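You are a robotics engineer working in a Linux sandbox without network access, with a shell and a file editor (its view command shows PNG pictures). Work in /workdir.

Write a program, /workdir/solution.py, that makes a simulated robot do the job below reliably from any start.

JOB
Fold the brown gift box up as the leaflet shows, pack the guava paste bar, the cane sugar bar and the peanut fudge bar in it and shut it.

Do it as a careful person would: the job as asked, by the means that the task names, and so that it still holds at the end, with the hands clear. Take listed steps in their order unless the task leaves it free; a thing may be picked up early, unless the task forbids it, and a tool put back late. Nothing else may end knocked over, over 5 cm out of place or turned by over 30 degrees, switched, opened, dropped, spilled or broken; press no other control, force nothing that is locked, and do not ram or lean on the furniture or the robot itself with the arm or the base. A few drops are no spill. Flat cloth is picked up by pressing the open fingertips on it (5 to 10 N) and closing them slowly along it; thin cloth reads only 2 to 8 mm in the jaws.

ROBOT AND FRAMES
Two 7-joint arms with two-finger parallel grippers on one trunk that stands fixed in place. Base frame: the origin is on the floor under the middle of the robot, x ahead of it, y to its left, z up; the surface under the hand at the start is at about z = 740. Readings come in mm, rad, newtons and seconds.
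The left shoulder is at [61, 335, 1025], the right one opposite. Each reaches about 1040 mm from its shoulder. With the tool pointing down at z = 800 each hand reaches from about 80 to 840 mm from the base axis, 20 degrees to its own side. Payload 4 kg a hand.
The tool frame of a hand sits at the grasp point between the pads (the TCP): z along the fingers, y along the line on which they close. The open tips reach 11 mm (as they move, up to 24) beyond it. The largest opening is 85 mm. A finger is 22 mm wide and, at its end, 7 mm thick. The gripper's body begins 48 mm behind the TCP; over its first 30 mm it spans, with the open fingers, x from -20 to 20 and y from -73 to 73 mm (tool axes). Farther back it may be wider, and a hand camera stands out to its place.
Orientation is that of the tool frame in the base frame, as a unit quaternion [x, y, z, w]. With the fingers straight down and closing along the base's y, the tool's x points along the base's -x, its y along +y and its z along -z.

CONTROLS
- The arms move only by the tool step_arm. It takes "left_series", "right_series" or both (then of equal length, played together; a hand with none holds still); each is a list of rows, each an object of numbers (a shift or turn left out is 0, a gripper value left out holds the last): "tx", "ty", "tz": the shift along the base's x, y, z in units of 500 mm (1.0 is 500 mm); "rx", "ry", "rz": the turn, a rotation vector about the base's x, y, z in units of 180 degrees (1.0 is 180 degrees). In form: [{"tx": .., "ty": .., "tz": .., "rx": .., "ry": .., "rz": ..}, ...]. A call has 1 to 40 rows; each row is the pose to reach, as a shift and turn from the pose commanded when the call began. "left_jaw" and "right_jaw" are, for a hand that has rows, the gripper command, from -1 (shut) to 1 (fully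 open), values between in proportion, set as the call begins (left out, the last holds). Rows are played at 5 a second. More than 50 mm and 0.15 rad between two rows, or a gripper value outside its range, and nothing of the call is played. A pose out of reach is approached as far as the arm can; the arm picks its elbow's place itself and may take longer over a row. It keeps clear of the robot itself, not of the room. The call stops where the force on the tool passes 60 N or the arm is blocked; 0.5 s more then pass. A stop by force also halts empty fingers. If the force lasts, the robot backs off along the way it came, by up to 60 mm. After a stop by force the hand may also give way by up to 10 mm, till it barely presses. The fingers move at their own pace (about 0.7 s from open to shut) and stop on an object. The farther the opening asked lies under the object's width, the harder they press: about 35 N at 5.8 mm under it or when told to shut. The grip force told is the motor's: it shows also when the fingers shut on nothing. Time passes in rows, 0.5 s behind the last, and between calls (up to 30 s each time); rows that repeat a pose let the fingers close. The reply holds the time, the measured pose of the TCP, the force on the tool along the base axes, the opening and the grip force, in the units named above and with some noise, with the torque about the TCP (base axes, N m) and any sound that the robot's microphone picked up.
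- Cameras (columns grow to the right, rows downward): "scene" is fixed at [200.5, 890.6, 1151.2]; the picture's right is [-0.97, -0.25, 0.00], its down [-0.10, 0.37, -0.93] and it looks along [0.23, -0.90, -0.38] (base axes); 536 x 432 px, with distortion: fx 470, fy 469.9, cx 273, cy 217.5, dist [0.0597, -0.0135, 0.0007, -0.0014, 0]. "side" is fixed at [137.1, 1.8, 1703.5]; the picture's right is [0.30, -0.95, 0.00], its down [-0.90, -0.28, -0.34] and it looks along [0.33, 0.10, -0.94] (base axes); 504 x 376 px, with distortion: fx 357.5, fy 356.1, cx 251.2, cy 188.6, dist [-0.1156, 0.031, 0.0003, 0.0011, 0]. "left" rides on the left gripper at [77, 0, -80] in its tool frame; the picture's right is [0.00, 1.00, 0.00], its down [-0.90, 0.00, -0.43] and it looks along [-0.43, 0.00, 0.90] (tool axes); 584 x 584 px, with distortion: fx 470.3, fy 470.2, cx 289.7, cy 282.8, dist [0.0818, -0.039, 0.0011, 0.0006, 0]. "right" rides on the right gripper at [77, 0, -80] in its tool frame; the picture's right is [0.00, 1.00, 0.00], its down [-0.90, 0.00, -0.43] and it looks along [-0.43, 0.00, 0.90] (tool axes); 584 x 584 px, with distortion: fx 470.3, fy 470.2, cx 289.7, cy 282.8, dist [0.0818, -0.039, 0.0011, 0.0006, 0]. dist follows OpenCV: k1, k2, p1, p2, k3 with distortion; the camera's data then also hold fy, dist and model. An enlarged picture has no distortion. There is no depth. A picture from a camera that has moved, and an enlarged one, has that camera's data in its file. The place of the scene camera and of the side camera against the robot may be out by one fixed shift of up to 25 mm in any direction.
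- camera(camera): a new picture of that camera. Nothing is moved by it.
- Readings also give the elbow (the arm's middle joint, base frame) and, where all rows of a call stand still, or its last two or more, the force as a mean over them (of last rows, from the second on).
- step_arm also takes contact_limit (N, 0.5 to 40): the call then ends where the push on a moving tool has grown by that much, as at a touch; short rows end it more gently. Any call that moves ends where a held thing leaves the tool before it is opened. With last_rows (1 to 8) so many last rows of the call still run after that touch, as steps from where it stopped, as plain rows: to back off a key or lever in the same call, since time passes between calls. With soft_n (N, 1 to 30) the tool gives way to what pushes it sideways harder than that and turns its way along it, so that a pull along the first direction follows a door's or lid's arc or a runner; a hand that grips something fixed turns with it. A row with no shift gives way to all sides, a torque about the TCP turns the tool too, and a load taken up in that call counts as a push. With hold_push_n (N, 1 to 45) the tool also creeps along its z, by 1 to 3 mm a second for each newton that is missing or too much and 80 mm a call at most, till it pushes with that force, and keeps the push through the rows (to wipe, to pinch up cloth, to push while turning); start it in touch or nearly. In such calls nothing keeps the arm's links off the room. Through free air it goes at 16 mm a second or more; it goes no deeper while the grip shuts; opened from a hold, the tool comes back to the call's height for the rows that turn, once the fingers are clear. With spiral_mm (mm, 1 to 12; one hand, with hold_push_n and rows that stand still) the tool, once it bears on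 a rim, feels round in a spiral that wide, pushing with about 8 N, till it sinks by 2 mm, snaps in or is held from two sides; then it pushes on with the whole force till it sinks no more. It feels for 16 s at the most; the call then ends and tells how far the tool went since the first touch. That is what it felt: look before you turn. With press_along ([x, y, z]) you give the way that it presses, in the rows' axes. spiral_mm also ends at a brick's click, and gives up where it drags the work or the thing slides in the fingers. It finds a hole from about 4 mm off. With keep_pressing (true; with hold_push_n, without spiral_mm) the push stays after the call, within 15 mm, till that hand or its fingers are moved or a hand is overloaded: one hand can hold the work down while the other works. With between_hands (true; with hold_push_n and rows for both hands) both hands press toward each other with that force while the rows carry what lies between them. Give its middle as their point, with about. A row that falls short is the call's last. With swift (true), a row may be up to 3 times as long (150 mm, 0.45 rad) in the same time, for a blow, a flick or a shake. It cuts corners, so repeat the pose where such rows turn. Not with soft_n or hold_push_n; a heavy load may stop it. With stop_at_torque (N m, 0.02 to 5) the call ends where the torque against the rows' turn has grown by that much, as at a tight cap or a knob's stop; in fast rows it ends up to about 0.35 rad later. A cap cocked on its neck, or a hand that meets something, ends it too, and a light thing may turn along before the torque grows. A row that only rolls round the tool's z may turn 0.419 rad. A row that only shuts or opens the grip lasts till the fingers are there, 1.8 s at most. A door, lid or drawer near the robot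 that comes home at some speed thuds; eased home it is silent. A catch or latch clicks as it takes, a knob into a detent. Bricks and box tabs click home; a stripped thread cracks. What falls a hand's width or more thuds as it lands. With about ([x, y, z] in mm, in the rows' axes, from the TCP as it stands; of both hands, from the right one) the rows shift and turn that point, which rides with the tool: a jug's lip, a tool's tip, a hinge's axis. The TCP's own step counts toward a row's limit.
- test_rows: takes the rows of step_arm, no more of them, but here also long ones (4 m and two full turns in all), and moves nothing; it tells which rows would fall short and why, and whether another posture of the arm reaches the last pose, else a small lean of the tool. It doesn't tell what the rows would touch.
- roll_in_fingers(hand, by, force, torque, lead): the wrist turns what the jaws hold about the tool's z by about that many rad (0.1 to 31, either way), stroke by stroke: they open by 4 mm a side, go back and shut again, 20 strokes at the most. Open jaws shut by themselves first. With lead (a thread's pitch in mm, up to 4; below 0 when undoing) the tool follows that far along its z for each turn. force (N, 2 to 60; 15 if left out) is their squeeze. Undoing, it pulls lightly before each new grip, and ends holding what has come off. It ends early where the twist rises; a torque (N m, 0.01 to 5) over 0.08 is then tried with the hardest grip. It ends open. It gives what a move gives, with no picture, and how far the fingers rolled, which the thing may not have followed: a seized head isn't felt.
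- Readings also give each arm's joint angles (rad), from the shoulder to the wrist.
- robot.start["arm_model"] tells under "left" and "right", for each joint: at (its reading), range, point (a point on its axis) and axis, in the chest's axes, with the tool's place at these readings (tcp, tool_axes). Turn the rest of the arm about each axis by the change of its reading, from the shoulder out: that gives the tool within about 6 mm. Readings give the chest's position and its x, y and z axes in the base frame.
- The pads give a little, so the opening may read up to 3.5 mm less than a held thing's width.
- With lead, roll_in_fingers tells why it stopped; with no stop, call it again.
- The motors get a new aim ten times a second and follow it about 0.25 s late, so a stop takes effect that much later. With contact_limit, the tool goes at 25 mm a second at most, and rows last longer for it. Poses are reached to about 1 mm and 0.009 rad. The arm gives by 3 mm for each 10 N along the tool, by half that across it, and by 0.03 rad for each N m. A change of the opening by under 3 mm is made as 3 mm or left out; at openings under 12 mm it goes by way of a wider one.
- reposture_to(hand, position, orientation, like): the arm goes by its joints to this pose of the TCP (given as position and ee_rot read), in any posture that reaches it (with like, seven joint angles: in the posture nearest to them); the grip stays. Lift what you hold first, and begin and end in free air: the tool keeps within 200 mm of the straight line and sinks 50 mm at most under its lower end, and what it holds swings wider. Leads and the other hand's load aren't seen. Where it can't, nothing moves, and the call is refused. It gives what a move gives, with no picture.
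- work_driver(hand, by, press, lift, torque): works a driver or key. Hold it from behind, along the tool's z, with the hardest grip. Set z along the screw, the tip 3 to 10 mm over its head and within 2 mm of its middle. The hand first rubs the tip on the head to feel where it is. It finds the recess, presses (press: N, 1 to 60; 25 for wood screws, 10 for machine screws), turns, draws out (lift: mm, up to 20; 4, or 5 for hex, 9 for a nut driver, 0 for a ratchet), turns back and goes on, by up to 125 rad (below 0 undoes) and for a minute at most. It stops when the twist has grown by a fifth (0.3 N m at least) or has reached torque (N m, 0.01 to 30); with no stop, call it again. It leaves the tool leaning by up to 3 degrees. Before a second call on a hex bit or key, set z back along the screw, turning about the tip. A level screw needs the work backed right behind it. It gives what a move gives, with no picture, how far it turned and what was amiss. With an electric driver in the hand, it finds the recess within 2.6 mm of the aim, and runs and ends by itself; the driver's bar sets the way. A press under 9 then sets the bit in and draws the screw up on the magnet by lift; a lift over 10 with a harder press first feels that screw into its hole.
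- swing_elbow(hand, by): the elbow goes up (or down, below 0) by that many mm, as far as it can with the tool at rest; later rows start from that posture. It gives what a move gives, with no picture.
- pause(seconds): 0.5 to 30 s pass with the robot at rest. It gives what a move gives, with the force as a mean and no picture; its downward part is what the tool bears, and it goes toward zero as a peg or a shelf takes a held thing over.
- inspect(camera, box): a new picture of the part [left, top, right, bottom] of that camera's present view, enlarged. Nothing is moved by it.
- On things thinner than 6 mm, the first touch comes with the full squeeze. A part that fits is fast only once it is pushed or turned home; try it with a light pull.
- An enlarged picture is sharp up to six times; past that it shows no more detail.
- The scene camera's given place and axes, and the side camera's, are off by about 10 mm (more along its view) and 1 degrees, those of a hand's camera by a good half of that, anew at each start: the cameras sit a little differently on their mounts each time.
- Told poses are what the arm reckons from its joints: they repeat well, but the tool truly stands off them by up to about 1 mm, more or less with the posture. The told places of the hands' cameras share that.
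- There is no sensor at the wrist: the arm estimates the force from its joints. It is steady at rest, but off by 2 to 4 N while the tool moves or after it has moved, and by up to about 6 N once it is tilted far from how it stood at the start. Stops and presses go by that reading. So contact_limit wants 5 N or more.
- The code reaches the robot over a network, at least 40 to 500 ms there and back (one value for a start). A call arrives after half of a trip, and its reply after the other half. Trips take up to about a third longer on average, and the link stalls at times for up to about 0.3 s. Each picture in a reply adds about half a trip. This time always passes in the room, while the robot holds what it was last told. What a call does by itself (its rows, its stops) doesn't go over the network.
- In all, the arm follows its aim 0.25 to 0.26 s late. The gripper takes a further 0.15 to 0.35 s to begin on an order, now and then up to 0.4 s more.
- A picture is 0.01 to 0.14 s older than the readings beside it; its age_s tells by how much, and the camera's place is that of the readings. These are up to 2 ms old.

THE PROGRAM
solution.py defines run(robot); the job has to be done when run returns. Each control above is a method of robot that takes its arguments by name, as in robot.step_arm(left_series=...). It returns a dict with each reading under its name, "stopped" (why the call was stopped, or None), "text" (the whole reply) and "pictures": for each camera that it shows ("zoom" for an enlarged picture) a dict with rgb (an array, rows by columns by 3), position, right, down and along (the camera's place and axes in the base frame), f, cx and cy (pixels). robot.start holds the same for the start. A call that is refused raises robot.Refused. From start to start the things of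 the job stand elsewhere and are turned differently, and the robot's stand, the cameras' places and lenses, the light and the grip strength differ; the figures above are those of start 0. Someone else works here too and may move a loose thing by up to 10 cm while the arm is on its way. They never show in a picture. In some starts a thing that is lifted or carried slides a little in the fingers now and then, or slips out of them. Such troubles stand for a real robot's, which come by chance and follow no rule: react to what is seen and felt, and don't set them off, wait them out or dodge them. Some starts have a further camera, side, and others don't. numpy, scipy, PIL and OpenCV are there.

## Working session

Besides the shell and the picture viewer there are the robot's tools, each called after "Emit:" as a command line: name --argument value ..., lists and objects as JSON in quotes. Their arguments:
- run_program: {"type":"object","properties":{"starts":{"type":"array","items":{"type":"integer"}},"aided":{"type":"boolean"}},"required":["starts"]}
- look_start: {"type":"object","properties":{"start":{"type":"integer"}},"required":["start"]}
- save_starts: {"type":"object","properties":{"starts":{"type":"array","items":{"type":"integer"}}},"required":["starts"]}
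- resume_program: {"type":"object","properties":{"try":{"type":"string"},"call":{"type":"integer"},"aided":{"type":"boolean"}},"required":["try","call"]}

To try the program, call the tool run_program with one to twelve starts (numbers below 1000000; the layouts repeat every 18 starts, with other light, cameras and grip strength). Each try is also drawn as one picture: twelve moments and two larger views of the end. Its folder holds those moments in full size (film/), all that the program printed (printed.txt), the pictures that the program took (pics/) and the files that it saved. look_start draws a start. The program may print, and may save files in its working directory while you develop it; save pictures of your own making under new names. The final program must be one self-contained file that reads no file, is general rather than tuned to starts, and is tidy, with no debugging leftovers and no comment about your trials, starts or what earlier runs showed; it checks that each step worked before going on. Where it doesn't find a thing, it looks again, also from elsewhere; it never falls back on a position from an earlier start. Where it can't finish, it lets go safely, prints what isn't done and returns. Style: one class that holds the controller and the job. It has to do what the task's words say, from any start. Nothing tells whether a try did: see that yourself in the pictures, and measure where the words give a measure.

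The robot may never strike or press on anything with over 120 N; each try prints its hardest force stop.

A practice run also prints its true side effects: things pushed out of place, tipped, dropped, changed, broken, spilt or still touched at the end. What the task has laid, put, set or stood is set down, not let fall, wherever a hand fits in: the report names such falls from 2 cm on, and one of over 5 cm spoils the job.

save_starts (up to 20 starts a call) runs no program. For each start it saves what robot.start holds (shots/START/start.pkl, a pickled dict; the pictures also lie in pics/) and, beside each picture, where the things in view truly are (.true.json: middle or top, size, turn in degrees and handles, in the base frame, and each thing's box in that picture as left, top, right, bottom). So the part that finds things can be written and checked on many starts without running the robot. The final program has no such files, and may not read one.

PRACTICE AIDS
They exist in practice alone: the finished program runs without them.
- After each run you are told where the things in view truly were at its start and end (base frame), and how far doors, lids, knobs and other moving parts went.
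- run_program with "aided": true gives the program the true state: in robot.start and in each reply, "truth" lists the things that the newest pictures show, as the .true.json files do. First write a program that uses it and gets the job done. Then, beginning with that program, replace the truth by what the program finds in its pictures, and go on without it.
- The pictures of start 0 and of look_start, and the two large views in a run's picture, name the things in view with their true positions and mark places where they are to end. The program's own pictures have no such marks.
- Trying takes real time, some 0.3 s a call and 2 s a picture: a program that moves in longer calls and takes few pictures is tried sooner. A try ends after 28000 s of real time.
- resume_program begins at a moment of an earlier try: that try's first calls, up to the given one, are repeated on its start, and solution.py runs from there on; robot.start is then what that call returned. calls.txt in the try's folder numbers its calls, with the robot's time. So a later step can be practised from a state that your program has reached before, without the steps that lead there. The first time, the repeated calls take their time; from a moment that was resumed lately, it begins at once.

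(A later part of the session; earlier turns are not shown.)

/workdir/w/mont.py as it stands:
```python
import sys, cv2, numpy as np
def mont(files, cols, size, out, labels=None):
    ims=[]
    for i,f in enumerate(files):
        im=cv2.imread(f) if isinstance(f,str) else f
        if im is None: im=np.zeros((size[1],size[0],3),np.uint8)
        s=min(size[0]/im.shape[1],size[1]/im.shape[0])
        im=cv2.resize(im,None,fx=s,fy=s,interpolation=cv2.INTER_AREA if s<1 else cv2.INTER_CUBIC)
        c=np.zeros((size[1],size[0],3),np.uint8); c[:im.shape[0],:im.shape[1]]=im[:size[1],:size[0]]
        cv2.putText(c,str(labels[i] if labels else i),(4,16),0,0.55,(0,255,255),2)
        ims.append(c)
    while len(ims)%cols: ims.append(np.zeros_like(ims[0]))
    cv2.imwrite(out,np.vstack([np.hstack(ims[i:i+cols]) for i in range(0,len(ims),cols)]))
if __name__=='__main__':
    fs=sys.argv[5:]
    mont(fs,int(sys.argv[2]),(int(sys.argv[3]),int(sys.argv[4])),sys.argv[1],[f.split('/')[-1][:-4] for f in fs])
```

```bash
cd /workdir && sed -n 740,1016p w/core.py
```

```text
        require(self.bends[hand + " outer wall"] > 15, "the side flap does not stay up")

    def straighten_back_wall(self):
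        """The back wall has opened a little by now: turn it to the right hand and push it upright."""
        def finger(x, y, z):
            return self.tool((x, y, z), CORNER, BACK, 42)

        self.take_box("left", self.folding_place - (0, 0, 45))
        self.travel("right", finger(240, 118, 50), 300, jaw=0)
        self.move("right", finger(25, 118, 50))
        self.mark("behind", "right")
        self.move("right", finger(25, 52, 50), step=10, rest=3)
        self.mark("wall", "right")
        self.move("right", finger(25, 100, 50), finger(200, 130, 130))
        self.mark("wall", "right")
        self.stand_by("right")
        self.carry("left", self.folding_place)
        self.release_box("left")
        self.observe({"back wall": 86})

    @staticmethod
    def curled(side, outer, inner, along=48):
        """A point on the outside of the inner wall, for given bends of the outer wall and of the two creases above it."""
        x, z = 91.0, 1.0
        for length, angle in ((63.7, outer), (5, outer + inner / 2), (along, outer + inner), (1, outer + inner - 90)):
            x, z = x + length * cos(angle), z + length * sin(angle)
        return vec(side * x, 0, z)

    def roll_side(self, hand):
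        """Lift the side flap, comb it over the ears, and squeeze and press it till its tabs catch."""
        side = -SIDE[hand]

        def comb(spot, lean, opening, offset):
            return self.tool(spot + vec(0, -8, 0), fingertips(opening) + vec(0, side * offset, 0), FRONT, lean, (side, 0))

        def leading(spot, opening):
            return comb(spot, 50, opening, opening / 2 + 9)

        if self.bends["back wall"] < 84:
            self.straighten_back_wall()
        self.take_box(OTHER[hand], self.folding_place)
        self.clicked = False
        self.move(hand, comb(vec(280 * side, 0, 130), 20, 0, 0), leading(vec(250 * side, 0, 22), 0), jaw=0)
        self.move(hand, leading(vec(208 * side, 0, 22), 0), *[leading(self.curled(side, outer, 8), 0) for outer in (18, 28, 38, 48)], step=12)
        self.mark("comb", hand)
        self.move(hand, *[leading(self.curled(side, outer, 8), 62) for outer in (58, 68, 78)], step=12, jaw=62)
        self.move(hand, *[leading(self.curled(side, *bends), 62) for bends in ((86, 15), (90, 30), (90, 45))], step=10)
        self.mark("comb", hand)
        for z, lean, opening, rest in ((42, 42, 62, 1), (38, 31, 58, 1), (34, 20, 52, 1), (32, 6, 40, 35), (20, 0, 32, 1)):
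            self.move(hand, comb(vec(92.5 * side, 0, z), lean, opening, -opening / 2), jaw=opening, step=10, swing=0.08, rest=rest)
            self.mark("squeeze", hand)

        def astride(z, opening):
            return self.tool((92.5 * side, 30, z), fingertips(opening) - vec(0, side * opening / 2, 0), FRONT, 28)

        self.move(hand, astride(22, 24), jaw=24, step=10)
        self.move(hand, astride(16, 16), jaw=16, step=10, rest=1)
        self.move(hand, astride(18, 7), jaw=7, step=0.6, rest=2)
        self.mark("squeeze", hand)
        self.touch_down(hand, 14)
        self.shift(hand, -UP * 2, rest=2)
        self.mark("palm", hand)
        self.grip(hand, 26)
        self.move(hand, astride(90, 26))
        self.release_box(OTHER[hand])
        self.observe({hand + panel: 90 if self.clicked else 50 for panel in (" outer wall", " wall top", " inner wall")})
        require(self.bends[hand + " outer wall"] > 82, "the side wall has not locked")

    # ---------------------------------------------------------------- packing

    def over_bar(self, hand, bar, height):
        rot = pointing_down(SIDE[hand] * ((SIDE[hand] * bar[2] - 50) % 180 + 50))
        return vec(*bar[:2], TABLE_Z + height) - rot @ BAR_GRIP, rot

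    def pick_up(self, name):
        """Take a bar with a grip too light to dent it, and tell which hand has it."""
        for _ in range(5):
            bar = self.bars[name]
            hand = "left" if bar[1] > 0 else "right"
            self.travel(hand, self.over_bar(hand, bar, 75), 130, jaw=85)
            if not self.find_bar(name, [self.snap(hand)]):
                self.seek_bar(name)
            elif apart(bar, self.bars[name]) < 15 and abs(sin(bar[2] - self.bars[name][2])) < 0.2:
                break
            else:
                self.stand_by(hand)
        else:
            raise Trouble("the %s does not lie still" % name)
        bar = self.bars[name]
        self.move(hand, self.over_bar(hand, bar, 75), self.over_bar(hand, bar, 28), jaw=60)
        require(not self.move(hand, self.over_bar(hand, bar, 5), contact_limit=6, step=5), "the fingers came down on something")
        self.grip(hand, 37.5)
        firmness = max(self.state[hand + "_gripper_force"], 0.7)
        self.mark("first grip %.1f" % firmness, hand)
        if firmness < 2.8:
            self.grip(hand, 44)
            self.grip(hand, 40 - 2.5 * (4.5 / firmness) ** (2 / 3))
        self.laden = hand
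        self.shift(hand, UP * 22)
        self.mark("bar %.1f" % self.state[hand + "_gripper_force"], hand)
        require(self.state[hand + "_gripper_force"] > 1.5 and self.opening(hand) > 28, "the %s is not in the fingers" % name)
        return hand

    def put_down(self, hand, pose):
        self.move(hand, pose, contact_limit=6, step=4)
        self.mark("down", hand)
        self.laden = None
        self.grip(hand, 46)

    def leeway(self, name, spots):
        """How far a bar at these spots is from being in the way of the work."""
        x, y, _ = self.flat_place
        middles = [self.point(BLANK_MIDDLE), self.turning_spot, vec(x, y, 0), vec(self.folding_place[0], 0, 0)]
        busy = [(spot, BLANK_RADIUS + 55) for a, b in zip(middles, middles[1:]) for spot in np.linspace(a, b, 5)]
        busy += [((x, y + along), 110) for along in (-370, -290, 270)] + [((self.folding_place[0], along), 130) for along in (-300, 300)]
        busy += [(bar, 110) for other, bar in self.bars.items() if other != name and spots.ndim > 1]
        return np.min([apart(spots, spot) - radius for spot, radius in busy], axis=0)

    def clear_table(self):
        """Move aside the bars that lie where the blank or the hands will go."""
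        for name in BARS:
            if self.leeway(name, self.bars[name]) > -10:
                continue
            hand = self.pick_up(name)
            leeway = np.min([self.leeway(name, CHART), self.rim - 70, self.room - 130, 590 - apart(CHART, shoulder(hand))], axis=0)
            spot = CHART.reshape(-1, 3)[np.argmin(apart(CHART, self.bars[name]) - 20 * np.minimum(leeway, 10))]
            self.bars[name] = vec(*spot[:2], self.bars[name][2])
            rot = self.aim[hand][1]
            self.move(hand, (spot + UP * 27 - rot @ BAR_GRIP, rot), step=25)
            self.put_down(hand, (spot + UP * 3.5 - rot @ BAR_GRIP, rot))
            self.let_go(hand)
            self.stand_by(hand)

    def pack(self, name):
        """Lay a bar across the box; near a wall the hand leans away from it."""
        def over(x, z, lean=0):
            return self.tool((x, 2, z), BAR_GRIP, FRONT, lean, (-np.sign(x) or 1, 0))

        hand, x = self.pick_up(name), BARS[name][2]
        beside, lean = -200 * SIDE[hand], abs(x) / 3
        self.move(hand, over(1.3 * beside, 27), over(beside, 27), over(beside, 80), over(x / 2, 80), over(x, 58, lean), over(x, 20, lean), step=30)
        self.put_down(hand, over(x, 4, lean))
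        self.move(hand, over(x, 60, lean), over(x / 2, 90), over(beside, 110), step=30)
        self.observe()

    # ---------------------------------------------------------------- shutting

    def at_tuck(self, hand, bend=0, above=22, back=0):
        return self.tool((-20 * SIDE[hand], 59 + back, 175), fingertips(0) + vec(0, 0, above), (-SIDE[hand], 0), bend, FRONT)

    def pinch_tuck(self, hand):
        self.travel(hand, self.at_tuck(hand, above=80), 320, jaw=50)
        self.move(hand, self.at_tuck(hand), step=20)
        self.grip(hand, 0)
        self.mark("pinched", hand)

    def release_tuck(self, hand, bend=0):
        self.grip(hand, 40)
        self.move(hand, self.at_tuck(hand, bend, 80), step=25)

    def fold_wing(self, hand):
        side = -SIDE[hand]

        def finger(x, y):
            return self.tool((x * side, y, 128), fingertips(0), FRONT, 50, (side, 0))

        def on_wing(angle):
            return finger(87 + 40 * cos(angle), 57 - 40 * sin(angle) + 12 * np.clip(3 * cos(angle), -1, 1))

        self.pinch_tuck(OTHER[hand])
        self.travel(hand, finger(190, 90), 250, jaw=0)
        self.move(hand, on_wing(-30), step=25)
        self.move(hand, *[on_wing(a) for a in np.linspace(-10, 162, 18)], step=12)
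        self.wait(14)
        self.mark("wing", hand)
        self.move(hand, *[on_wing(a) for a in (140, 120, 100, 80)], finger(190, 10), step=20)
        self.mark("released", hand)
        self.stand_by(hand)
        self.release_tuck(OTHER[hand])
        self.observe({hand + " wing": 94})
        require(self.bends[hand + " wing"] > 85, "the wing does not stay folded")

    def across_tuck(self, hand, tip, lean, opening, finger):
        """The jaws along the box's depth, with the tip of the front (-1) or rear (1) finger at (y, z)."""
        return self.tool((0, *tip), fingertips(opening) + vec(0, SIDE[hand] * finger * opening / 2, 0), (-SIDE[hand], 0), lean, FRONT)

    def shut_lid(self):
        hand = "right"

        def on_tuck(angle):
            tip = 58 - 46 * sin(angle) + 7 * np.clip(1.5 * cos(angle - 25), 0, 1), 176 + 46 * cos(angle)
            return self.across_tuck(hand, tip, -15 * min(1, angle / 80), 60, -1)

        def on_lid(angle, lean):
            tip = 57 - 75 * sin(angle) + cos(angle), 65 + 75 * cos(angle) + sin(angle)
            return self.across_tuck(hand, tip, lean, 38, 1)

        self.take_box(hand, self.shutting_place)
        self.release_box(hand)
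        self.observe()
        self.hold("left", (-97, 0), (-1, 0), 260, force=12, lean=22, height=60)
        self.pinch_tuck(hand)
        self.move(hand, *[self.at_tuck(hand, bend, back=bend / 10) for bend in range(10, 101, 10)], swing=0.1)
        self.wait(14)
        self.mark("tuck", hand)
        self.move(hand, *[self.at_tuck(hand, bend) for bend in (90, 80, 70)], swing=0.1)
        self.mark("tuck", hand)
        self.release_tuck(hand, 70)
        self.mark("released", hand)
        self.move(hand, self.at_tuck(hand, 30, 90), self.across_tuck(hand, (40, 245), 0, 60, -1), on_tuck(35), jaw=60)
        self.move(hand, *[on_tuck(a) for a in range(50, 81, 10)], step=10)
        self.mark("comb", hand)
        self.move(hand, *[on_tuck(a) for a in range(90, 111, 10)], step=10)
        self.mark("comb", hand)
        self.move(hand, on_lid(0, -15), jaw=38, step=4, rest=2)
        self.mark("vee", hand)
        for angles in ((8, 16, 24), (32, 40, 48), (56,), (64,)):
            self.move(hand, *[on_lid(a, max(a - 32, -15)) for a in angles], step=10)
            self.mark("lid", hand)
        for a, lean in ((70, 18), (78, 5), (86, 0)):
            self.move(hand, on_lid(a, lean), step=10)
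            self.mark("lid", hand)
        self.let_go(hand)
        self.mark("free", hand)
        self.move(hand, self.tool((15, -40, 84), fingertips(0), (1, 0)), jaw=0, rest=2)
        self.touch_down(hand, 26)
        self.mark("home", hand)
        self.shift(hand, -UP * 2, rest=10)
        self.mark("home", hand)
        self.let_go(hand)
        self.mark("free", hand)
        self.let_go("left")
        self.observe({"lid": 90, "tuck": 88})
        require(self.bends["lid"] > 84, "the lid does not stay shut")

    # ---------------------------------------------------------------- the job

    def withdraw(self):
        """Let go of everything gently and take the hands away."""
        for hand in HANDS:
            self.settle(hand)
            if self.laden == hand:
                self.touch_down(hand, self.pose(hand)[0][2] - TABLE_Z - BAR_GRIP[2] - 3)
                self.laden = None
            self.grip(hand, self.opening(hand) + 20)
            self.shift(hand, -30 * self.pose(hand)[1][:, 2] + 30 * UP)
            self.stand_by(hand)

    def steps(self):
        steps = [("find the things", self.survey, ()),
                 ("raise the front wall", self.raise_front_wall, ()),
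                 ("raise the back wall", self.raise_back_wall, ())]
        for task, step in (("fold the %s ears", self.fold_ears), ("raise the %s side", self.crease_side), ("lock the %s side", self.roll_side)):
            steps += [(task % hand, step, (hand,)) for hand in ("right", "left")]
        steps += [("pack the " + name, self.pack, (name,)) for name in BARS]
        steps += [("fold the %s wing" % hand, self.fold_wing, (hand,)) for hand in ("right", "left")]
        return steps + [("shut the lid", self.shut_lid, ())]

    def attempt(self, step, arguments, again):
        try:
            if again and self.flat_place is not None:
                self.observe()
            step(*arguments)
            return True
        except (Trouble, self.robot.Refused) as trouble:
            print("Trouble:", trouble)
        with suppress(Trouble, self.robot.Refused):
            self.withdraw()
        return False

    def work(self):
        steps = self.steps()
        for number, (task, step, arguments) in enumerate(steps):
            if not any(self.attempt(step, arguments, again) for again in range(TRIES)):
                print("Not done:", ", ".join(task for task, _, _ in steps[number:]))
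                return
        print("The box is folded, packed and shut.")
```

```bash
cd /workdir && cat w/dev.py w/mk3.py w/ms.py; ls; ls runs 2>/dev/null | tail
```

```text
import json,pickle,base64,zlib
KEEP=('mount','box','bends','bars','rim','room','turning_spot','flat_place','folding_place','shutting_place')
def short(n): return ''.join(w[0] for w in n.split()) if n not in('lid','tuck') else n
def tname(n): return n.replace('brown gift box ','').replace('tuck flap','tuck').replace('lid wing','wing')
class Dev(GiftBoxPacker):
    first=0; last=99; n0=0
    def __init__(s,robot):
        super().__init__(robot); s.n=s.n0; s.T={}; s.snd=[]; s.shown={}; s.pic=0; s.note(robot.start)
    def say(s,*a,loud=False):
        t=' '.join(map(str,a)).replace(', ',',')
        with open('marks.txt','a') as f: f.write(t+'\n')
        if loud: print(t)
    def note(s,r):
        for t in r.get('truth') or []: s.T[tname(t['name'])]=dict(t,at=s.n)
    def call(s,name,**k):
        try: r=super().call(name,**k)
        except s.robot.Refused as e: s.say('[%d] REFUSED'%s.n,name,str(e)[:200],loud=True); raise
        s.n+=1; s.note(r)
        ex=[l for l in r.get('text','').split('\n') if not l.startswith(('left_','right_','chest','time','left joints','right joints'))]
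        s.snd+=[l[:90] for l in ex if 'leant' in l or 'heard' in l.lower()]
        if r.get('stopped') and 'contact_limit' not in k: s.snd.append('STOP '+r['stopped'][:60])
        if 'out of reach' in r.get('text',''): s.say('REACH',s.n,ex,[r[h+'_joint angles'] for h in HANDS],loud=True)
        with open('log.jsonl','a') as f: f.write(json.dumps(dict(n=s.n,name=name,k=k,r={a:b for a,b in r.items() if a not in('pictures','text')},extra=ex))+'\n')
        return r
    def snap(s,hand):
        v=super().snap(hand); v['n']=s.n; return v
    def ang(s):
        out=[]
        for n,v in sorted(s.T.items()):
            if 'now' in v and abs(v['now']-s.shown.get(n,0))>=1:
                s.shown[n]=v['now']; out.append('%s=%.0f'%(short(n),v['now'])+('' if v['at']>=s.n-2 else '?'))
        return ' '.join(out)
    def mark(s,tag,hand=None):
        t='[%d] %s'%(s.n,tag); b=s.T.get('brown gift box')
        if hand: t+=' %s f%s o%.0f'%(s.local(hand,vec(*CORNER)).round().astype(int).tolist(),(s.axes().T@s.force(hand)).round().astype(int).tolist(),s.opening(hand))
        if b and b['at']==s.n and hand:
            d=s.axes().T@(vec(*b['centre'])-s.point((0,0,1))); t+=' box%+.0f%+.0f%+.0f/%+.0f'%(*d,(b['yaw']-s.box[2]+180)%360-180)+(' t%d'%b['tilt'] if b['tilt'] else '')
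        if s.laden and s.held in s.T and s.T[s.held]['at']==s.n:
            b=s.T[s.held]; p,R=s.pose(s.laden); t+=' held%s t%d'%((R.T@(vec(*b['centre'])-p)).round().astype(int).tolist(),b['tilt'])
        s.say(t,s.ang(),*s.snd,loud=any('leant' in x or 'thud' in x for x in s.snd)); s.snd=[]
    held=None
    def pick_up(s,name): s.held=name; return super().pick_up(name)
    def find_bar(s,name,views):
        ok=super().find_bar(name,views); b=s.T.get(name)
        if ok and b: s.say('     err %+.1f %+.1f %+.1f'%(*(s.bars[name][:2]-b['centre'][:2]),(s.bars[name][2]-b['yaw']+90)%180-90))
        return ok
    def measure(s,views,changed):
        before=(s.box.copy(),dict(s.bends),list(changed)); ok=super().measure(views,changed); b=s.T.get('brown gift box')
        true={n:s.T[n]['now'] for n in s.bends if n in s.T}
        with open('measures.pkl','ab') as f: pickle.dump(dict(n=[v['n'] for v in views],before=before,mount=s.mount,true=true,box=b and [*b['centre'][:2],b['yaw']],at={n:v['at'] for n,v in s.T.items()}),f)
        if ok and b:
            d=s.axes().T@(s.point((0,0,1))-vec(*b['centre']))
            s.say('     at',s.box.round().tolist(),'err %+.1f %+.1f %+.1f'%(*d[:2],(s.box[2]-b['yaw']+180)%360-180),*['%s %.0f/%.0f'%(short(n),s.bends[n],true[n]) for n in true if n in changed or abs(s.bends[n]-true[n])>4])
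        return ok
    def steps(s): return super().steps()[s.first:s.last+1]
    def attempt(s,step,arguments,again):
        i=[(f,a) for _,f,a in super().steps()].index((step,arguments)); s.say('== %d %s %s call %d t%.0f'%(i,step.__name__,' '.join(arguments),s.n,s.state['time']))
        if not again: pickle.dump((s.n,{k:getattr(s,k) for k in KEEP}),open('state%d.pkl'%i,'wb'))
        ok=super().attempt(step,arguments,again)
        if not ok: s.mark('FAILED'); print('step',i,'call',s.n)
        return ok
    def report(s):
        s.say('END',' '.join('%s=%.0f'%(short(n),v['now']) for n,v in sorted(s.T.items()) if 'now' in v),*['%s%s'%(n[:4],(s.axes().T@(vec(*s.T[n]['centre'])-s.point((0,0,0)))).round().astype(int).tolist()) for n in BARS if n in s.T],loud=True)
def run(robot):
    s=Dev(robot)
    if STATE: s.__dict__.update(pickle.loads(zlib.decompress(base64.b64decode(STATE))))
    s.work(); s.report()
STATE=None
"""mk3.py [last] | mk3.py RUN_start first [last] [extra.py]: build dev solution.py (with saved state for resuming)"""
import sys,pickle,base64,zlib,glob,py_compile
a=sys.argv[1:]; src=open('/workdir/w/core.py').read()+open('/workdir/w/dev.py').read()
ex=[x for x in a if x.endswith('.py')]; a=[x for x in a if x not in ex]
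if len(a)>=2:
    d=glob.glob('/workdir/runs/'+a[0]+'*')[0]; n,st=pickle.load(open(d+'/state%s.pkl'%a[1],'rb'))
    src+='STATE=%r\nDev.first=%s; Dev.n0=%d\n'%(base64.b64encode(zlib.compress(pickle.dumps(st))).decode(),a[1],n); print('resume',d.split('/')[-1],'call',n); a=a[2:]
if a: src+='Dev.last=%s\n'%a[0]
for x in ex: src+=open(x).read()
open('/workdir/solution.py','w').write(src); py_compile.compile('/workdir/solution.py',doraise=True)
"""measure records with their pictures"""
from off import *
def records(d):
    d=glob.glob('/workdir/runs/'+d.replace('_','_start')+'*')[0] if not d.startswith('/') else d
    log=[json.loads(l) for l in open(d+'/log.jsonl')]; cams=[e['n'] for e in log if e['name']=='camera']
    fs=[f for f in sorted(glob.glob(d+'/pics/*.png')) if not f.split('/')[-1].startswith('000')]
    assert len(fs)==len(cams),(len(fs),len(cams))
    F=dict(zip(cams,fs)); out=[]
    with open(d+'/measures.pkl','rb') as f:
        while True:
            try: r=pickle.load(f)
            except EOFError: break
            if out and out[-1]['n']==r['n']: continue
            r['files']=[F[n] for n in r['n']]; r['run']=d; out.append(r)
    return out
def vs(r):
    out=[]
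    for f in r['files']: p=load(f); out.append(dict(read_picture(p),hand=f[:-4].split('_')[-1],rgb=p['rgb'],file=f))
    return out
def true_state(r):
    s=Off(); s.mount=r['mount']; s.box=vec(*r['box']); s.bends.update(r['true']); return s
if __name__=='__main__':
    ims=[];lab=[]
    for a in sys.argv[1:]:
        d,n=a.split(':'); r=[r for r in records(d) if r['n'][-1]>=int(n)-3][0]; s=true_state(r)
        for v in vs(r): ims+=[s.overlay(v),s.overlay(v,key='card')]; lab+=[a,'']
    mont(ims,4,(440,440),'/tmp/m.png',lab)
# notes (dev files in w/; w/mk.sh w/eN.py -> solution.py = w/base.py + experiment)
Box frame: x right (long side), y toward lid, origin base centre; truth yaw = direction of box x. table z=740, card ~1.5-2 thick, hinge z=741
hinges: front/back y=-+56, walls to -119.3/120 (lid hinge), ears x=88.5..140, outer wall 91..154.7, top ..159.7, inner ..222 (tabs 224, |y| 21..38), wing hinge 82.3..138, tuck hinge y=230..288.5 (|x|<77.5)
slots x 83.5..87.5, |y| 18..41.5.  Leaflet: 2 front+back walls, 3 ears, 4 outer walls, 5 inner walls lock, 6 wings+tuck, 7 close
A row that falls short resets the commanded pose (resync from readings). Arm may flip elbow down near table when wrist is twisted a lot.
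Wrist range: BOTH hands yaw +35..-315 (about +Z from start orientation; left near centre only to about +5). Beyond that the elbow flips down (bad).
__pycache__
pics
runs
shots
solution.py
start0
w
045_start912
045_start913
045_start914
045_start915
045_start916
045_start917
046_start907
046_start909
046_start912
046_start916
```

```bash
cd /workdir && cat runs/046_start909/marks.txt | cut -c1-190; cat w/off.py
```

```text
== 0 survey  call 0 t0
[38] calib [654.4,85.7,-227.7,-4.5,0.0,-0.1,-0.6,-0.2,-0.6,2.8,-6.0,2.2,-0.3,-0.3,0.1] 0.94 
[38] bar guava paste bar [483.0,352.2,68.9] 0.85 
     err -1.0 +1.2 -0.1
[38] bar cane sugar bar [709.0,325.0,169.1] 0.96 
     err -1.0 +1.0 -0.9
[38] bar peanut fudge bar [627.5,-314.0,-2.3] 0.90 
     err -0.5 +1.0 -0.3
== 1 raise_front_wall  call 38 t120
[40] bar guava paste bar [484.8,351.2,68.7] 0.87 
     err +0.8 +0.2 -0.3
[43] first grip 0.7 [313,-58,3] f[1,0,-1] o38 box-1+0+0/-0 
[46] bar 5.1 [313,-58,25] f[0,0,-3] o33 box-1+0+0/-0 held[-6,0,19] t0 
[48] down [361,-122,3] f[0,1,2] o33 box-1+0+0/-0 held[-5,0,19] t0 
[54] bar cane sugar bar [711.1,325.0,169.5] 0.93 
     err +1.1 +1.0 -0.5
[57] first grip 17.9 [143,-200,3] f[2,1,0] o40 box-1+0+0/-0 
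[58] bar 18.3 [143,-200,25] f[1,0,-3] o40 box-1+0+0/-0 held[-7,0,18] t0 
[60] down [293,-221,3] f[1,-1,-1] o40 box-1+0+0/-0 held[-8,0,18] t0 
[66] bar peanut fudge bar [628.7,-314.2,-2.8] 0.91 
     err +0.7 +0.8 -0.8
[69] first grip 3.7 [-275,292,3] f[-1,-1,2] o39 box-1+0+0/-0 
[70] bar 3.9 [-274,292,24] f[0,-1,1] o39 box-1+0+0/-0 held[-6,0,18] t0 
[72] down [-362,369,2] f[1,0,4] o39 box-1+0+0/-0 held[-7,1,18] t0 
[90] fit 0.96 
     at [620.0,81.0,-184.0] err +0.3 -1.4 +0.3
[104] fit 0.97 
     at [627.0,70.0,-180.0] err +0.3 -1.5 -0.3
[118] fit 0.97 
     at [629.0,65.0,-180.0] err +1.3 -0.9 +0.1
[124] scooped [22,-74,60] f[0,-6,6] o0 box-3+5+0/-0 fw=70
[126] backed 8.3 [25,-135,36] f[1,-2,-1] o0 box-3+5+0/-0 fw=36
[129] overbent [24,-15,27] f[0,-4,1] o0 box-3+5+0/-0 fw=146 rfe=-10
[130] released [25,-113,48] f[1,-1,-1] o0 box-3+5+0/-0 fw=87 rfe=-1
[141] fit 0.97 
     at [630.0,62.0,-180.0] err +1.0 -1.2 +0.1 fw 87/87
== 2 raise_back_wall  call 141 t369
[147] scooped [-2,230,60] f[-1,2,8] o0 box-3-2+0/-0 tuck=88
[149] backed 6.3 [0,305,34] f[1,1,2] o0 box-3-2+0/-0 tuck=47
[152] pinched [11,252,24] f[3,3,6] o2 box-3-2+0/-0 tuck=43
[154] swung [11,9,200] f[-2,2,-7] o2 box-4+1+0/-0 bw=105 lid=3 tuck=-27
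[157] freed [11,178,228] f[0,1,1] o34 box-4+1+0/-0 bw=51 lid=1 tuck=-3
[165] behind [-25,115,19] f[1,3,2] o0 box-3+0+0/-0 
[167] overbent [-25,14,29] f[0,3,4] o0 box-3+0+0/-0 bw=147 lbe=-14 rbe=-14
[168] released [-25,113,48] f[1,3,2] o0 box-3+0+0/-0 bw=87 lbe=-1 rbe=-1
[179] fit 0.98 
     at [632.0,63.0,-180.0] err +0.7 -1.2 +0.4 bw 87/87 lid 1/0 tuck -4/-3
== 3 fold_ears right call 179 t501
[182] pinched [-39,-56,32] f[0,0,-1] o2 box-1+0+0/-0 bw=86 fw=90
[187] ear [54,40,22] f[2,2,4] o0 box+1-1+0/-1 bw=68 rbe=153
[188] released [156,20,28] f[2,0,1] o0 box+0+0+0/+0 rbe=92
[191] ear [56,-29,34] f[0,2,2] o0 box+1-0+0/+0 rfe=152
[192] released [157,-20,29] f[3,0,2] o0 box+1-0+0/+0 rfe=91
[204] fit 0.60 fw=87
[204] fit 0.49 
[212] fit 0.11 
[212] fit 0.78 
     at [555.0,0.0,-90.0] err -1.2 -0.3 +0.1 fw 87/87 bw 70/68 lid 0/0 tuck 42/-3 low 3/0 lwt -3/0 liw -3/-0 lfe -1/-1 lbe -1/-1 lw -1/0 row 29/0 rwt -21/-0 riw -19/0 rfe 0/91 rbe 0/91 rw -1
[218] FAILED 
== 3 fold_ears right call 218 t618
[226] fit 0.67 
     at [554.0,1.0,-90.0] err -2.1 -0.9 -0.2 tuck 42/-3 row 26/0 rwt -22/-0 riw -21/0 rfe 0/91 rbe 0/91
[229] pinched [-39,-57,31] f[-2,-2,-2] o2 box+2-1+0/+0 fw=90 lid=0
[234] ear [56,41,23] f[5,1,4] o0 box+0+0+0/+0 rbe=151 rfe=126
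[235] released [157,19,29] f[1,-2,2] o0 box+2-1+0/+0 rbe=92 rfe=91
[238] ear [56,-29,33] f[2,1,2] o0 box+2-1+0/+0 rfe=153
[239] released [156,-20,29] f[2,-1,2] o0 box+2-1+0/+0 rfe=92
[251] fit 0.71 fw=87
     at [553.0,-1.0,-90.0] err -1.1 -0.7 -0.2 tuck 42/-3 row 26/0 rwt -22/-0 riw -21/0 rfe 90/92 rbe 93/91
== 4 fold_ears left call 251 t713
[254] pinched [39,-56,31] f[0,1,1] o2 box+1-0+0/+0 fw=90
[259] ear [-53,39,22] f[-2,0,0] o0 box-0-1+0/+1 bw=67 lbe=152 lfe=-4
[260] released [-156,19,28] f[-2,-1,-2] o0 box+1-0+0/+0 lbe=91 lfe=-3
[263] ear [-55,-29,34] f[0,2,-2] o0 box+1-0+0/+0 lfe=154
[264] released [-156,-20,29] f[-2,-1,-2] o0 box+1-0+0/+0 lfe=92
[276] fit 0.73 fw=88
     at [554.0,0.0,-90.0] err -1.1 -0.9 -0.2 tuck 42/-3 lfe 91/92 lbe 92/91 row 25/0 rwt -22/-0 riw -21/0
== 5 crease_side right call 276 t796
[279] pinched [39,-56,31] f[0,1,1] o2 box+1+1+0/+0 fw=90
[282] rolled [92,-55,64] f[2,-2,2] o2 box+46+1+80/+0 t60 bw=69 rbe=90 rfe=91 row=59 rwt=1
[283] level [38,-55,33] f[0,1,4] o2 box+1+1+0/+0 bw=70 row=30
[294] fit 0.60 fw=88
[294] fit 0.94 
     at [555.0,0.0,-90.0] err -1.4 -0.7 -0.1 fw 88/88 bw 71/70 lid -0/0 tuck -2/-3 low -0/0 lwt 0/0 liw -0/-0 lfe 91/92 lbe 95/90 lw 0/0 row 32/30 rwt -2/1 riw -2/1 rfe 90/91 rbe 89/90 rw 0/
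== 6 crease_side left call 294 t834
[297] pinched [-38,-56,31] f[-1,-1,-1] o2 box+2-0+0/+0 fw=90
[300] rolled [-92,-56,63] f[-2,0,-1] o2 box-45+0+81/-1 t60 lbe=90 lfe=91 liw=1 low=57 lwt=2
[301] level [-39,-55,33] f[-1,-2,0] o2 box+1+1+0/+0 low=29 lwt=1
[312] fit 0.97 fw=88
     at [555.0,1.0,-90.0] err -2.3 -0.8 -0.2 low 30/29 lbe 95/90
== 7 roll_side right call 312 t874
[315] pinched [-39,-56,31] f[0,-2,-2] o2 box+2-0+0/+0 fw=90
[318] behind [25,117,50] f[3,0,0] o0 box+2+1+0/+0 
[319] wall [26,53,50] f[3,3,1] o0 box+2-2+1/+0 t1 bw=92 fw=91
[320] wall [199,129,129] f[3,0,0] o0 box+2+1+0/+0 bw=87 fw=90
[334] fit 0.98 bw=86 fw=88
     at [555.0,-1.0,-90.0] err -1.6 -0.2 -0.0 bw 87/86 lbe 95/90
[337] pinched [-39,-56,32] f[-1,-1,-2] o2 box+2+0+0/+0 fw=90
[341] comb [169,3,84] f[4,-1,1] o0 box+2-0+0/+0 riw=3 row=50 rwt=3
[343] comb [77,3,70] f[4,0,4] o62 box+1-0+0/+0 riw=14 row=90 rwt=31
[344] squeeze [66,3,58] f[3,0,3] o62 box+2-0+0/+0 riw=12 rwt=57
[345] squeeze [65,4,48] f[2,-2,2] o58 box+2+1+0/+0 bw=85 riw=11 rwt=77
[347] squeeze [67,3,39] f[1,1,3] o52 box+2-0+0/+0 riw=8 rwt=98 STOP stopped in row 4 (right hand): the held thing left the tool;
[348] squeeze [72,3,33] f[1,0,2] o40 box+2-0+0/+0 riw=25 rwt=103
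[349] squeeze [77,3,20] f[0,2,2] o32 box+2-0+0/+0 riw=45
[352] squeeze [89,40,23] f[1,3,0] o6 box+1-0+0/+0 rfe=90 riw=104 rwt=76
[354] palm [89,40,23] f[1,3,5] o6 box+1-0+0/+0 riw=102 rwt=78
[368] fit 0.98 riw=96 rwt=84
     at [555.0,-0.0,-90.0] err -0.8 +0.4 -0.0 lbe 95/90 row 90/90 rwt 39/84 riw 47/96
== 8 roll_side left call 368 t1005
[371] pinched [40,-56,32] f[0,1,1] o2 box+1+1+0/+0 
[375] comb [-169,4,85] f[-1,0,-3] o0 box+1-0+0/+0 liw=3 low=49 lwt=3
[377] comb [-77,4,70] f[-4,0,-1] o62 box+1-0+0/+0 liw=14 low=90 lwt=29
[378] squeeze [-65,4,59] f[-2,-2,0] o62 box+1+1+0/+0 liw=13 lwt=54
[379] squeeze [-65,4,50] f[-2,0,0] o59 box+1-0+0/+0 lwt=75
[380] squeeze [-67,4,40] f[-1,0,0] o52 box+1-0+0/+0 liw=10 lwt=96
[381] squeeze [-72,4,33] f[0,0,-1] o40 box+1-0+0/+0 liw=26 lwt=103
[382] squeeze [-76,4,20] f[-1,-1,-1] o32 box+1-0+0/+0 liw=46
[386] squeeze [-89,39,23] f[-1,-1,-1] o7 box+0+0+0/+0 lfe=90 liw=94 lwt=87 STOP stopped in row 11 (left hand): the held thing left the tool;
[388] palm [-88,39,13] f[-1,-1,3] o7 box+0+0+0/+0 bw=87 liw=92 lwt=88 heard: click,click
[402] fit 0.98 
     at [555.0,0.0,-90.0] err -1.3 +0.4 -0.1 low 90/90 lwt 92/88 liw 92/92 lbe 95/90 rwt 38/84 riw 47/95
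== 9 pack guava paste bar call 402 t1090
[404] bar guava paste bar [499.2,428.3,68.7] 0.86 
     err -0.8 -0.7 -0.3
[407] first grip 1.7 [-432,-55,3] f[0,-1,-1] o37 box+1-0+0/+0 
[410] bar 2.0 [-432,-55,26] f[-2,0,-2] o36 box+1-0+0/+0 held[-8,0,19] t0 
[412] down [48,8,7] f[-1,-2,0] o36 box+1-0+0/+0 held[-9,0,18] t10 
[423] fit 0.98 
     at [555.0,1.0,-90.0] err -0.6 +0.1 -0.2 lwt 92/88 lbe 95/90 rwt 38/84 riw 47/95
== 10 pack cane sugar bar call 423 t1142
[425] bar cane sugar bar [625.7,450.2,169.3] 0.94 
     err +1.7 +0.2 +0.3
[428] first grip 17.6 [-451,64,3] f[0,-2,-2] o40 box+1-0+0/+0 
[429] bar 17.7 [-450,63,26] f[1,-2,-2] o40 box+1-0+0/+0 held[-7,0,19] t0 
[431] down [-47,8,12] f[-1,-1,0] o40 box+1-0+0/+0 held[-8,-1,21] t15 
[442] fit 0.98 
     at [555.0,0.0,-90.0] err -0.4 +0.2 -0.2 lwt 92/88 lbe 95/90 rwt 38/84 riw 47/95
== 11 pack peanut fudge bar call 442 t1190
[444] bar peanut fudge bar [630.1,-430.4,-3.2] 0.92 
     err +1.1 +0.6 -0.2
[447] first grip 4.3 [430,73,4] f[0,1,1] o39 box+0-0+0/+0 
[448] bar 4.6 [429,72,26] f[-1,1,0] o39 box+0-0+0/+0 held[-7,0,20] t0 
[450] down [-1,8,12] f[1,0,2] o39 box+0-0+0/+0 held[-8,0,20] t0 
[461] fit 0.96 
     at [555.0,1.0,-90.0] err -0.6 +0.4 -0.2 lwt 92/88 lbe 95/90 rwt 38/84 riw 47/95
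== 12 fold_wing right call 461 t1240
[464] pinched [-9,59,197] f[-1,-1,-1] o2 box+1-0+0/+0 bw=88 lid=1 tuck=0
[469] wing [49,43,127] f[3,-2,2] o0 box+1-1+0/+0 lid=0 rw=160 tuck=2
[470] released [190,21,128] f[3,-1,2] o0 box+1-1+0/+0 rw=96
[483] fit 0.99 
     at [555.0,1.0,-90.0] err -1.2 -0.2 -0.4 lwt 92/88 lbe 95/90 rwt 37/84 riw 47/95 rw 97/96
== 13 fold_wing left call 483 t1313
[486] pinched [9,59,197] f[0,0,1] o2 box+1+0+0/+0 
[491] wing [-49,43,128] f[-1,-1,-2] o0 box+1+0+0/+0 lw=157
[492] released [-190,20,128] f[0,-1,-1] o0 box+1+0+0/+0 lw=94
[505] fit 0.98 
     at [555.0,1.0,-90.0] err -1.0 +0.1 -0.4 lwt 92/88 lbe 95/90 lw 95/94 rwt 37/84 riw 47/95
== 14 shut_lid  call 505 t1387
[508] pinched [39,-56,32] f[1,1,1] o2 box+1-0+0/+0 
[520] fit 0.95 
     at [566.0,-150.0,0.0] err -0.1 +1.0 +0.3 lwt 92/88 lbe 95/90 rwt 37/84 riw 47/95
[527] pinched [8,59,197] f[-1,0,0] o2 box+0-1+0/-0 
[529] tuck [9,47,171] f[-1,-6,4] o2 box+0-1+0/+1 lid=-4 tuck=105
[530] tuck [9,38,183] f[0,-3,4] o2 box+0-1+0/+1 lid=2 tuck=71
[532] released [9,-17,202] f[-1,-3,3] o40 box+0-1+0/+1 tuck=62
[534] comb [-11,46,172] f[0,0,1] o60 box+0-1+0/+1 lid=2 tuck=77
[535] comb [-11,43,147] f[0,0,1] o60 box+0-1+0/+1 lid=5 tuck=108
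[536] vee [-11,37,147] f[0,-1,8] o40 box+0-1+0/+1 bw=85 lid=9 tuck=114
[537] lid [-11,7,136] f[0,0,4] o39 box+0-1+0/+1 bw=91 lid=21
[538] lid [-11,-17,110] f[2,-3,4] o38 box+0-1+0/+1 lid=48 rwt=85
[539] lid [-11,-22,99] f[0,-3,3] o38 box+0-1+0/+1 lid=56
[541] lid [-11,-26,88] f[-1,-2,2] o38 box+0-1+0/+1 lid=64 STOP stopped in row 1 (right hand): the held thing left the tool;
[542] lid [-11,-31,85] f[0,-1,3] o38 box+0-1+0/+1 lid=69 tuck=104
[543] lid [-11,-36,79] f[0,-1,1] o37 box+0-1+0/+1 lid=77 tuck=101
[544] lid [-11,-37,70] f[2,0,3] o37 box+0-1+0/+1 lid=85 tuck=94
[545] free [-11,-38,99] f[0,0,0] o37 box+0-1+0/+1 
[547] home [4,-39,62] f[2,-1,2] o0 box+0-1+0/+1 lid=91 tuck=88
[548] home [4,-39,62] f[1,-1,4] o0 box+0-1+0/+1 
[549] free [4,-40,90] f[1,0,1] o0 box+0-1+0/+1 
[560] fit 0.99 riw=94
     at [567.0,-150.0,1.0] err +1.3 +1.1 -0.3 lid 98/91 tuck 90/88 lwt 92/88 lbe 95/90 rwt 38/85 riw 47/94
END bw=91 fw=90 lbe=90 lfe=90 liw=92 low=90 lwt=88 lw=94 lid=91 rbe=90 rfe=90 riw=94 row=90 rwt=85 rw=96 tuck=88 guav[49,4,10] cane[-52,2,10] pean[-2,4,10]
import sys,glob,json,pickle,time; sys.path.insert(0,'/workdir/w')
from core import *
from vis import load
from mont import mont
def truth(i):
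    T={}
    for f in glob.glob(f'/workdir/shots/{i%18}/pics/*.true.json')+glob.glob(f'/workdir/shots/{900+i%18}/pics/*.true.json'):
        for t in json.load(open(f))['things']: T[t['name']]=t
    return T
def views(d):
    out=[]
    for f in sorted(glob.glob(d+'/pics/*.png')):
        h=f[:-4].split('_')[-1]
        if h in HANDS: p=load(f); out.append(dict(read_picture(p),hand=h,rgb=p['rgb'],file=f))
    return out
class Off(GiftBoxPacker):
    def __init__(s):
        s.mount={h:np.zeros(6) for h in HANDS}; s.box=vec(0,0,0); s.bends=dict.fromkeys(list(PANELS)[1:],0.0); s.bars={}
    def mark(s,t,h=None): s.last=t
    def overlay(s,v,faces=None,place=None,key=None):
        im=cv2.undistort(v['rgb'][:,:,::-1].copy(),v['lens'],vec(*load(v['file'])['dist'])) if key is None else cv2.cvtColor(((v[key]+1)*110).astype(np.uint8),cv2.COLOR_GRAY2BGR)
        for f in (faces or card_faces(s.bends)[1::2]): cv2.polylines(im,[np.round(s.pixels(v,placed(f,s.box if place is None else place))*16).astype(np.int32)],True,(0,0,255),1,cv2.LINE_AA,4)
        return im
```

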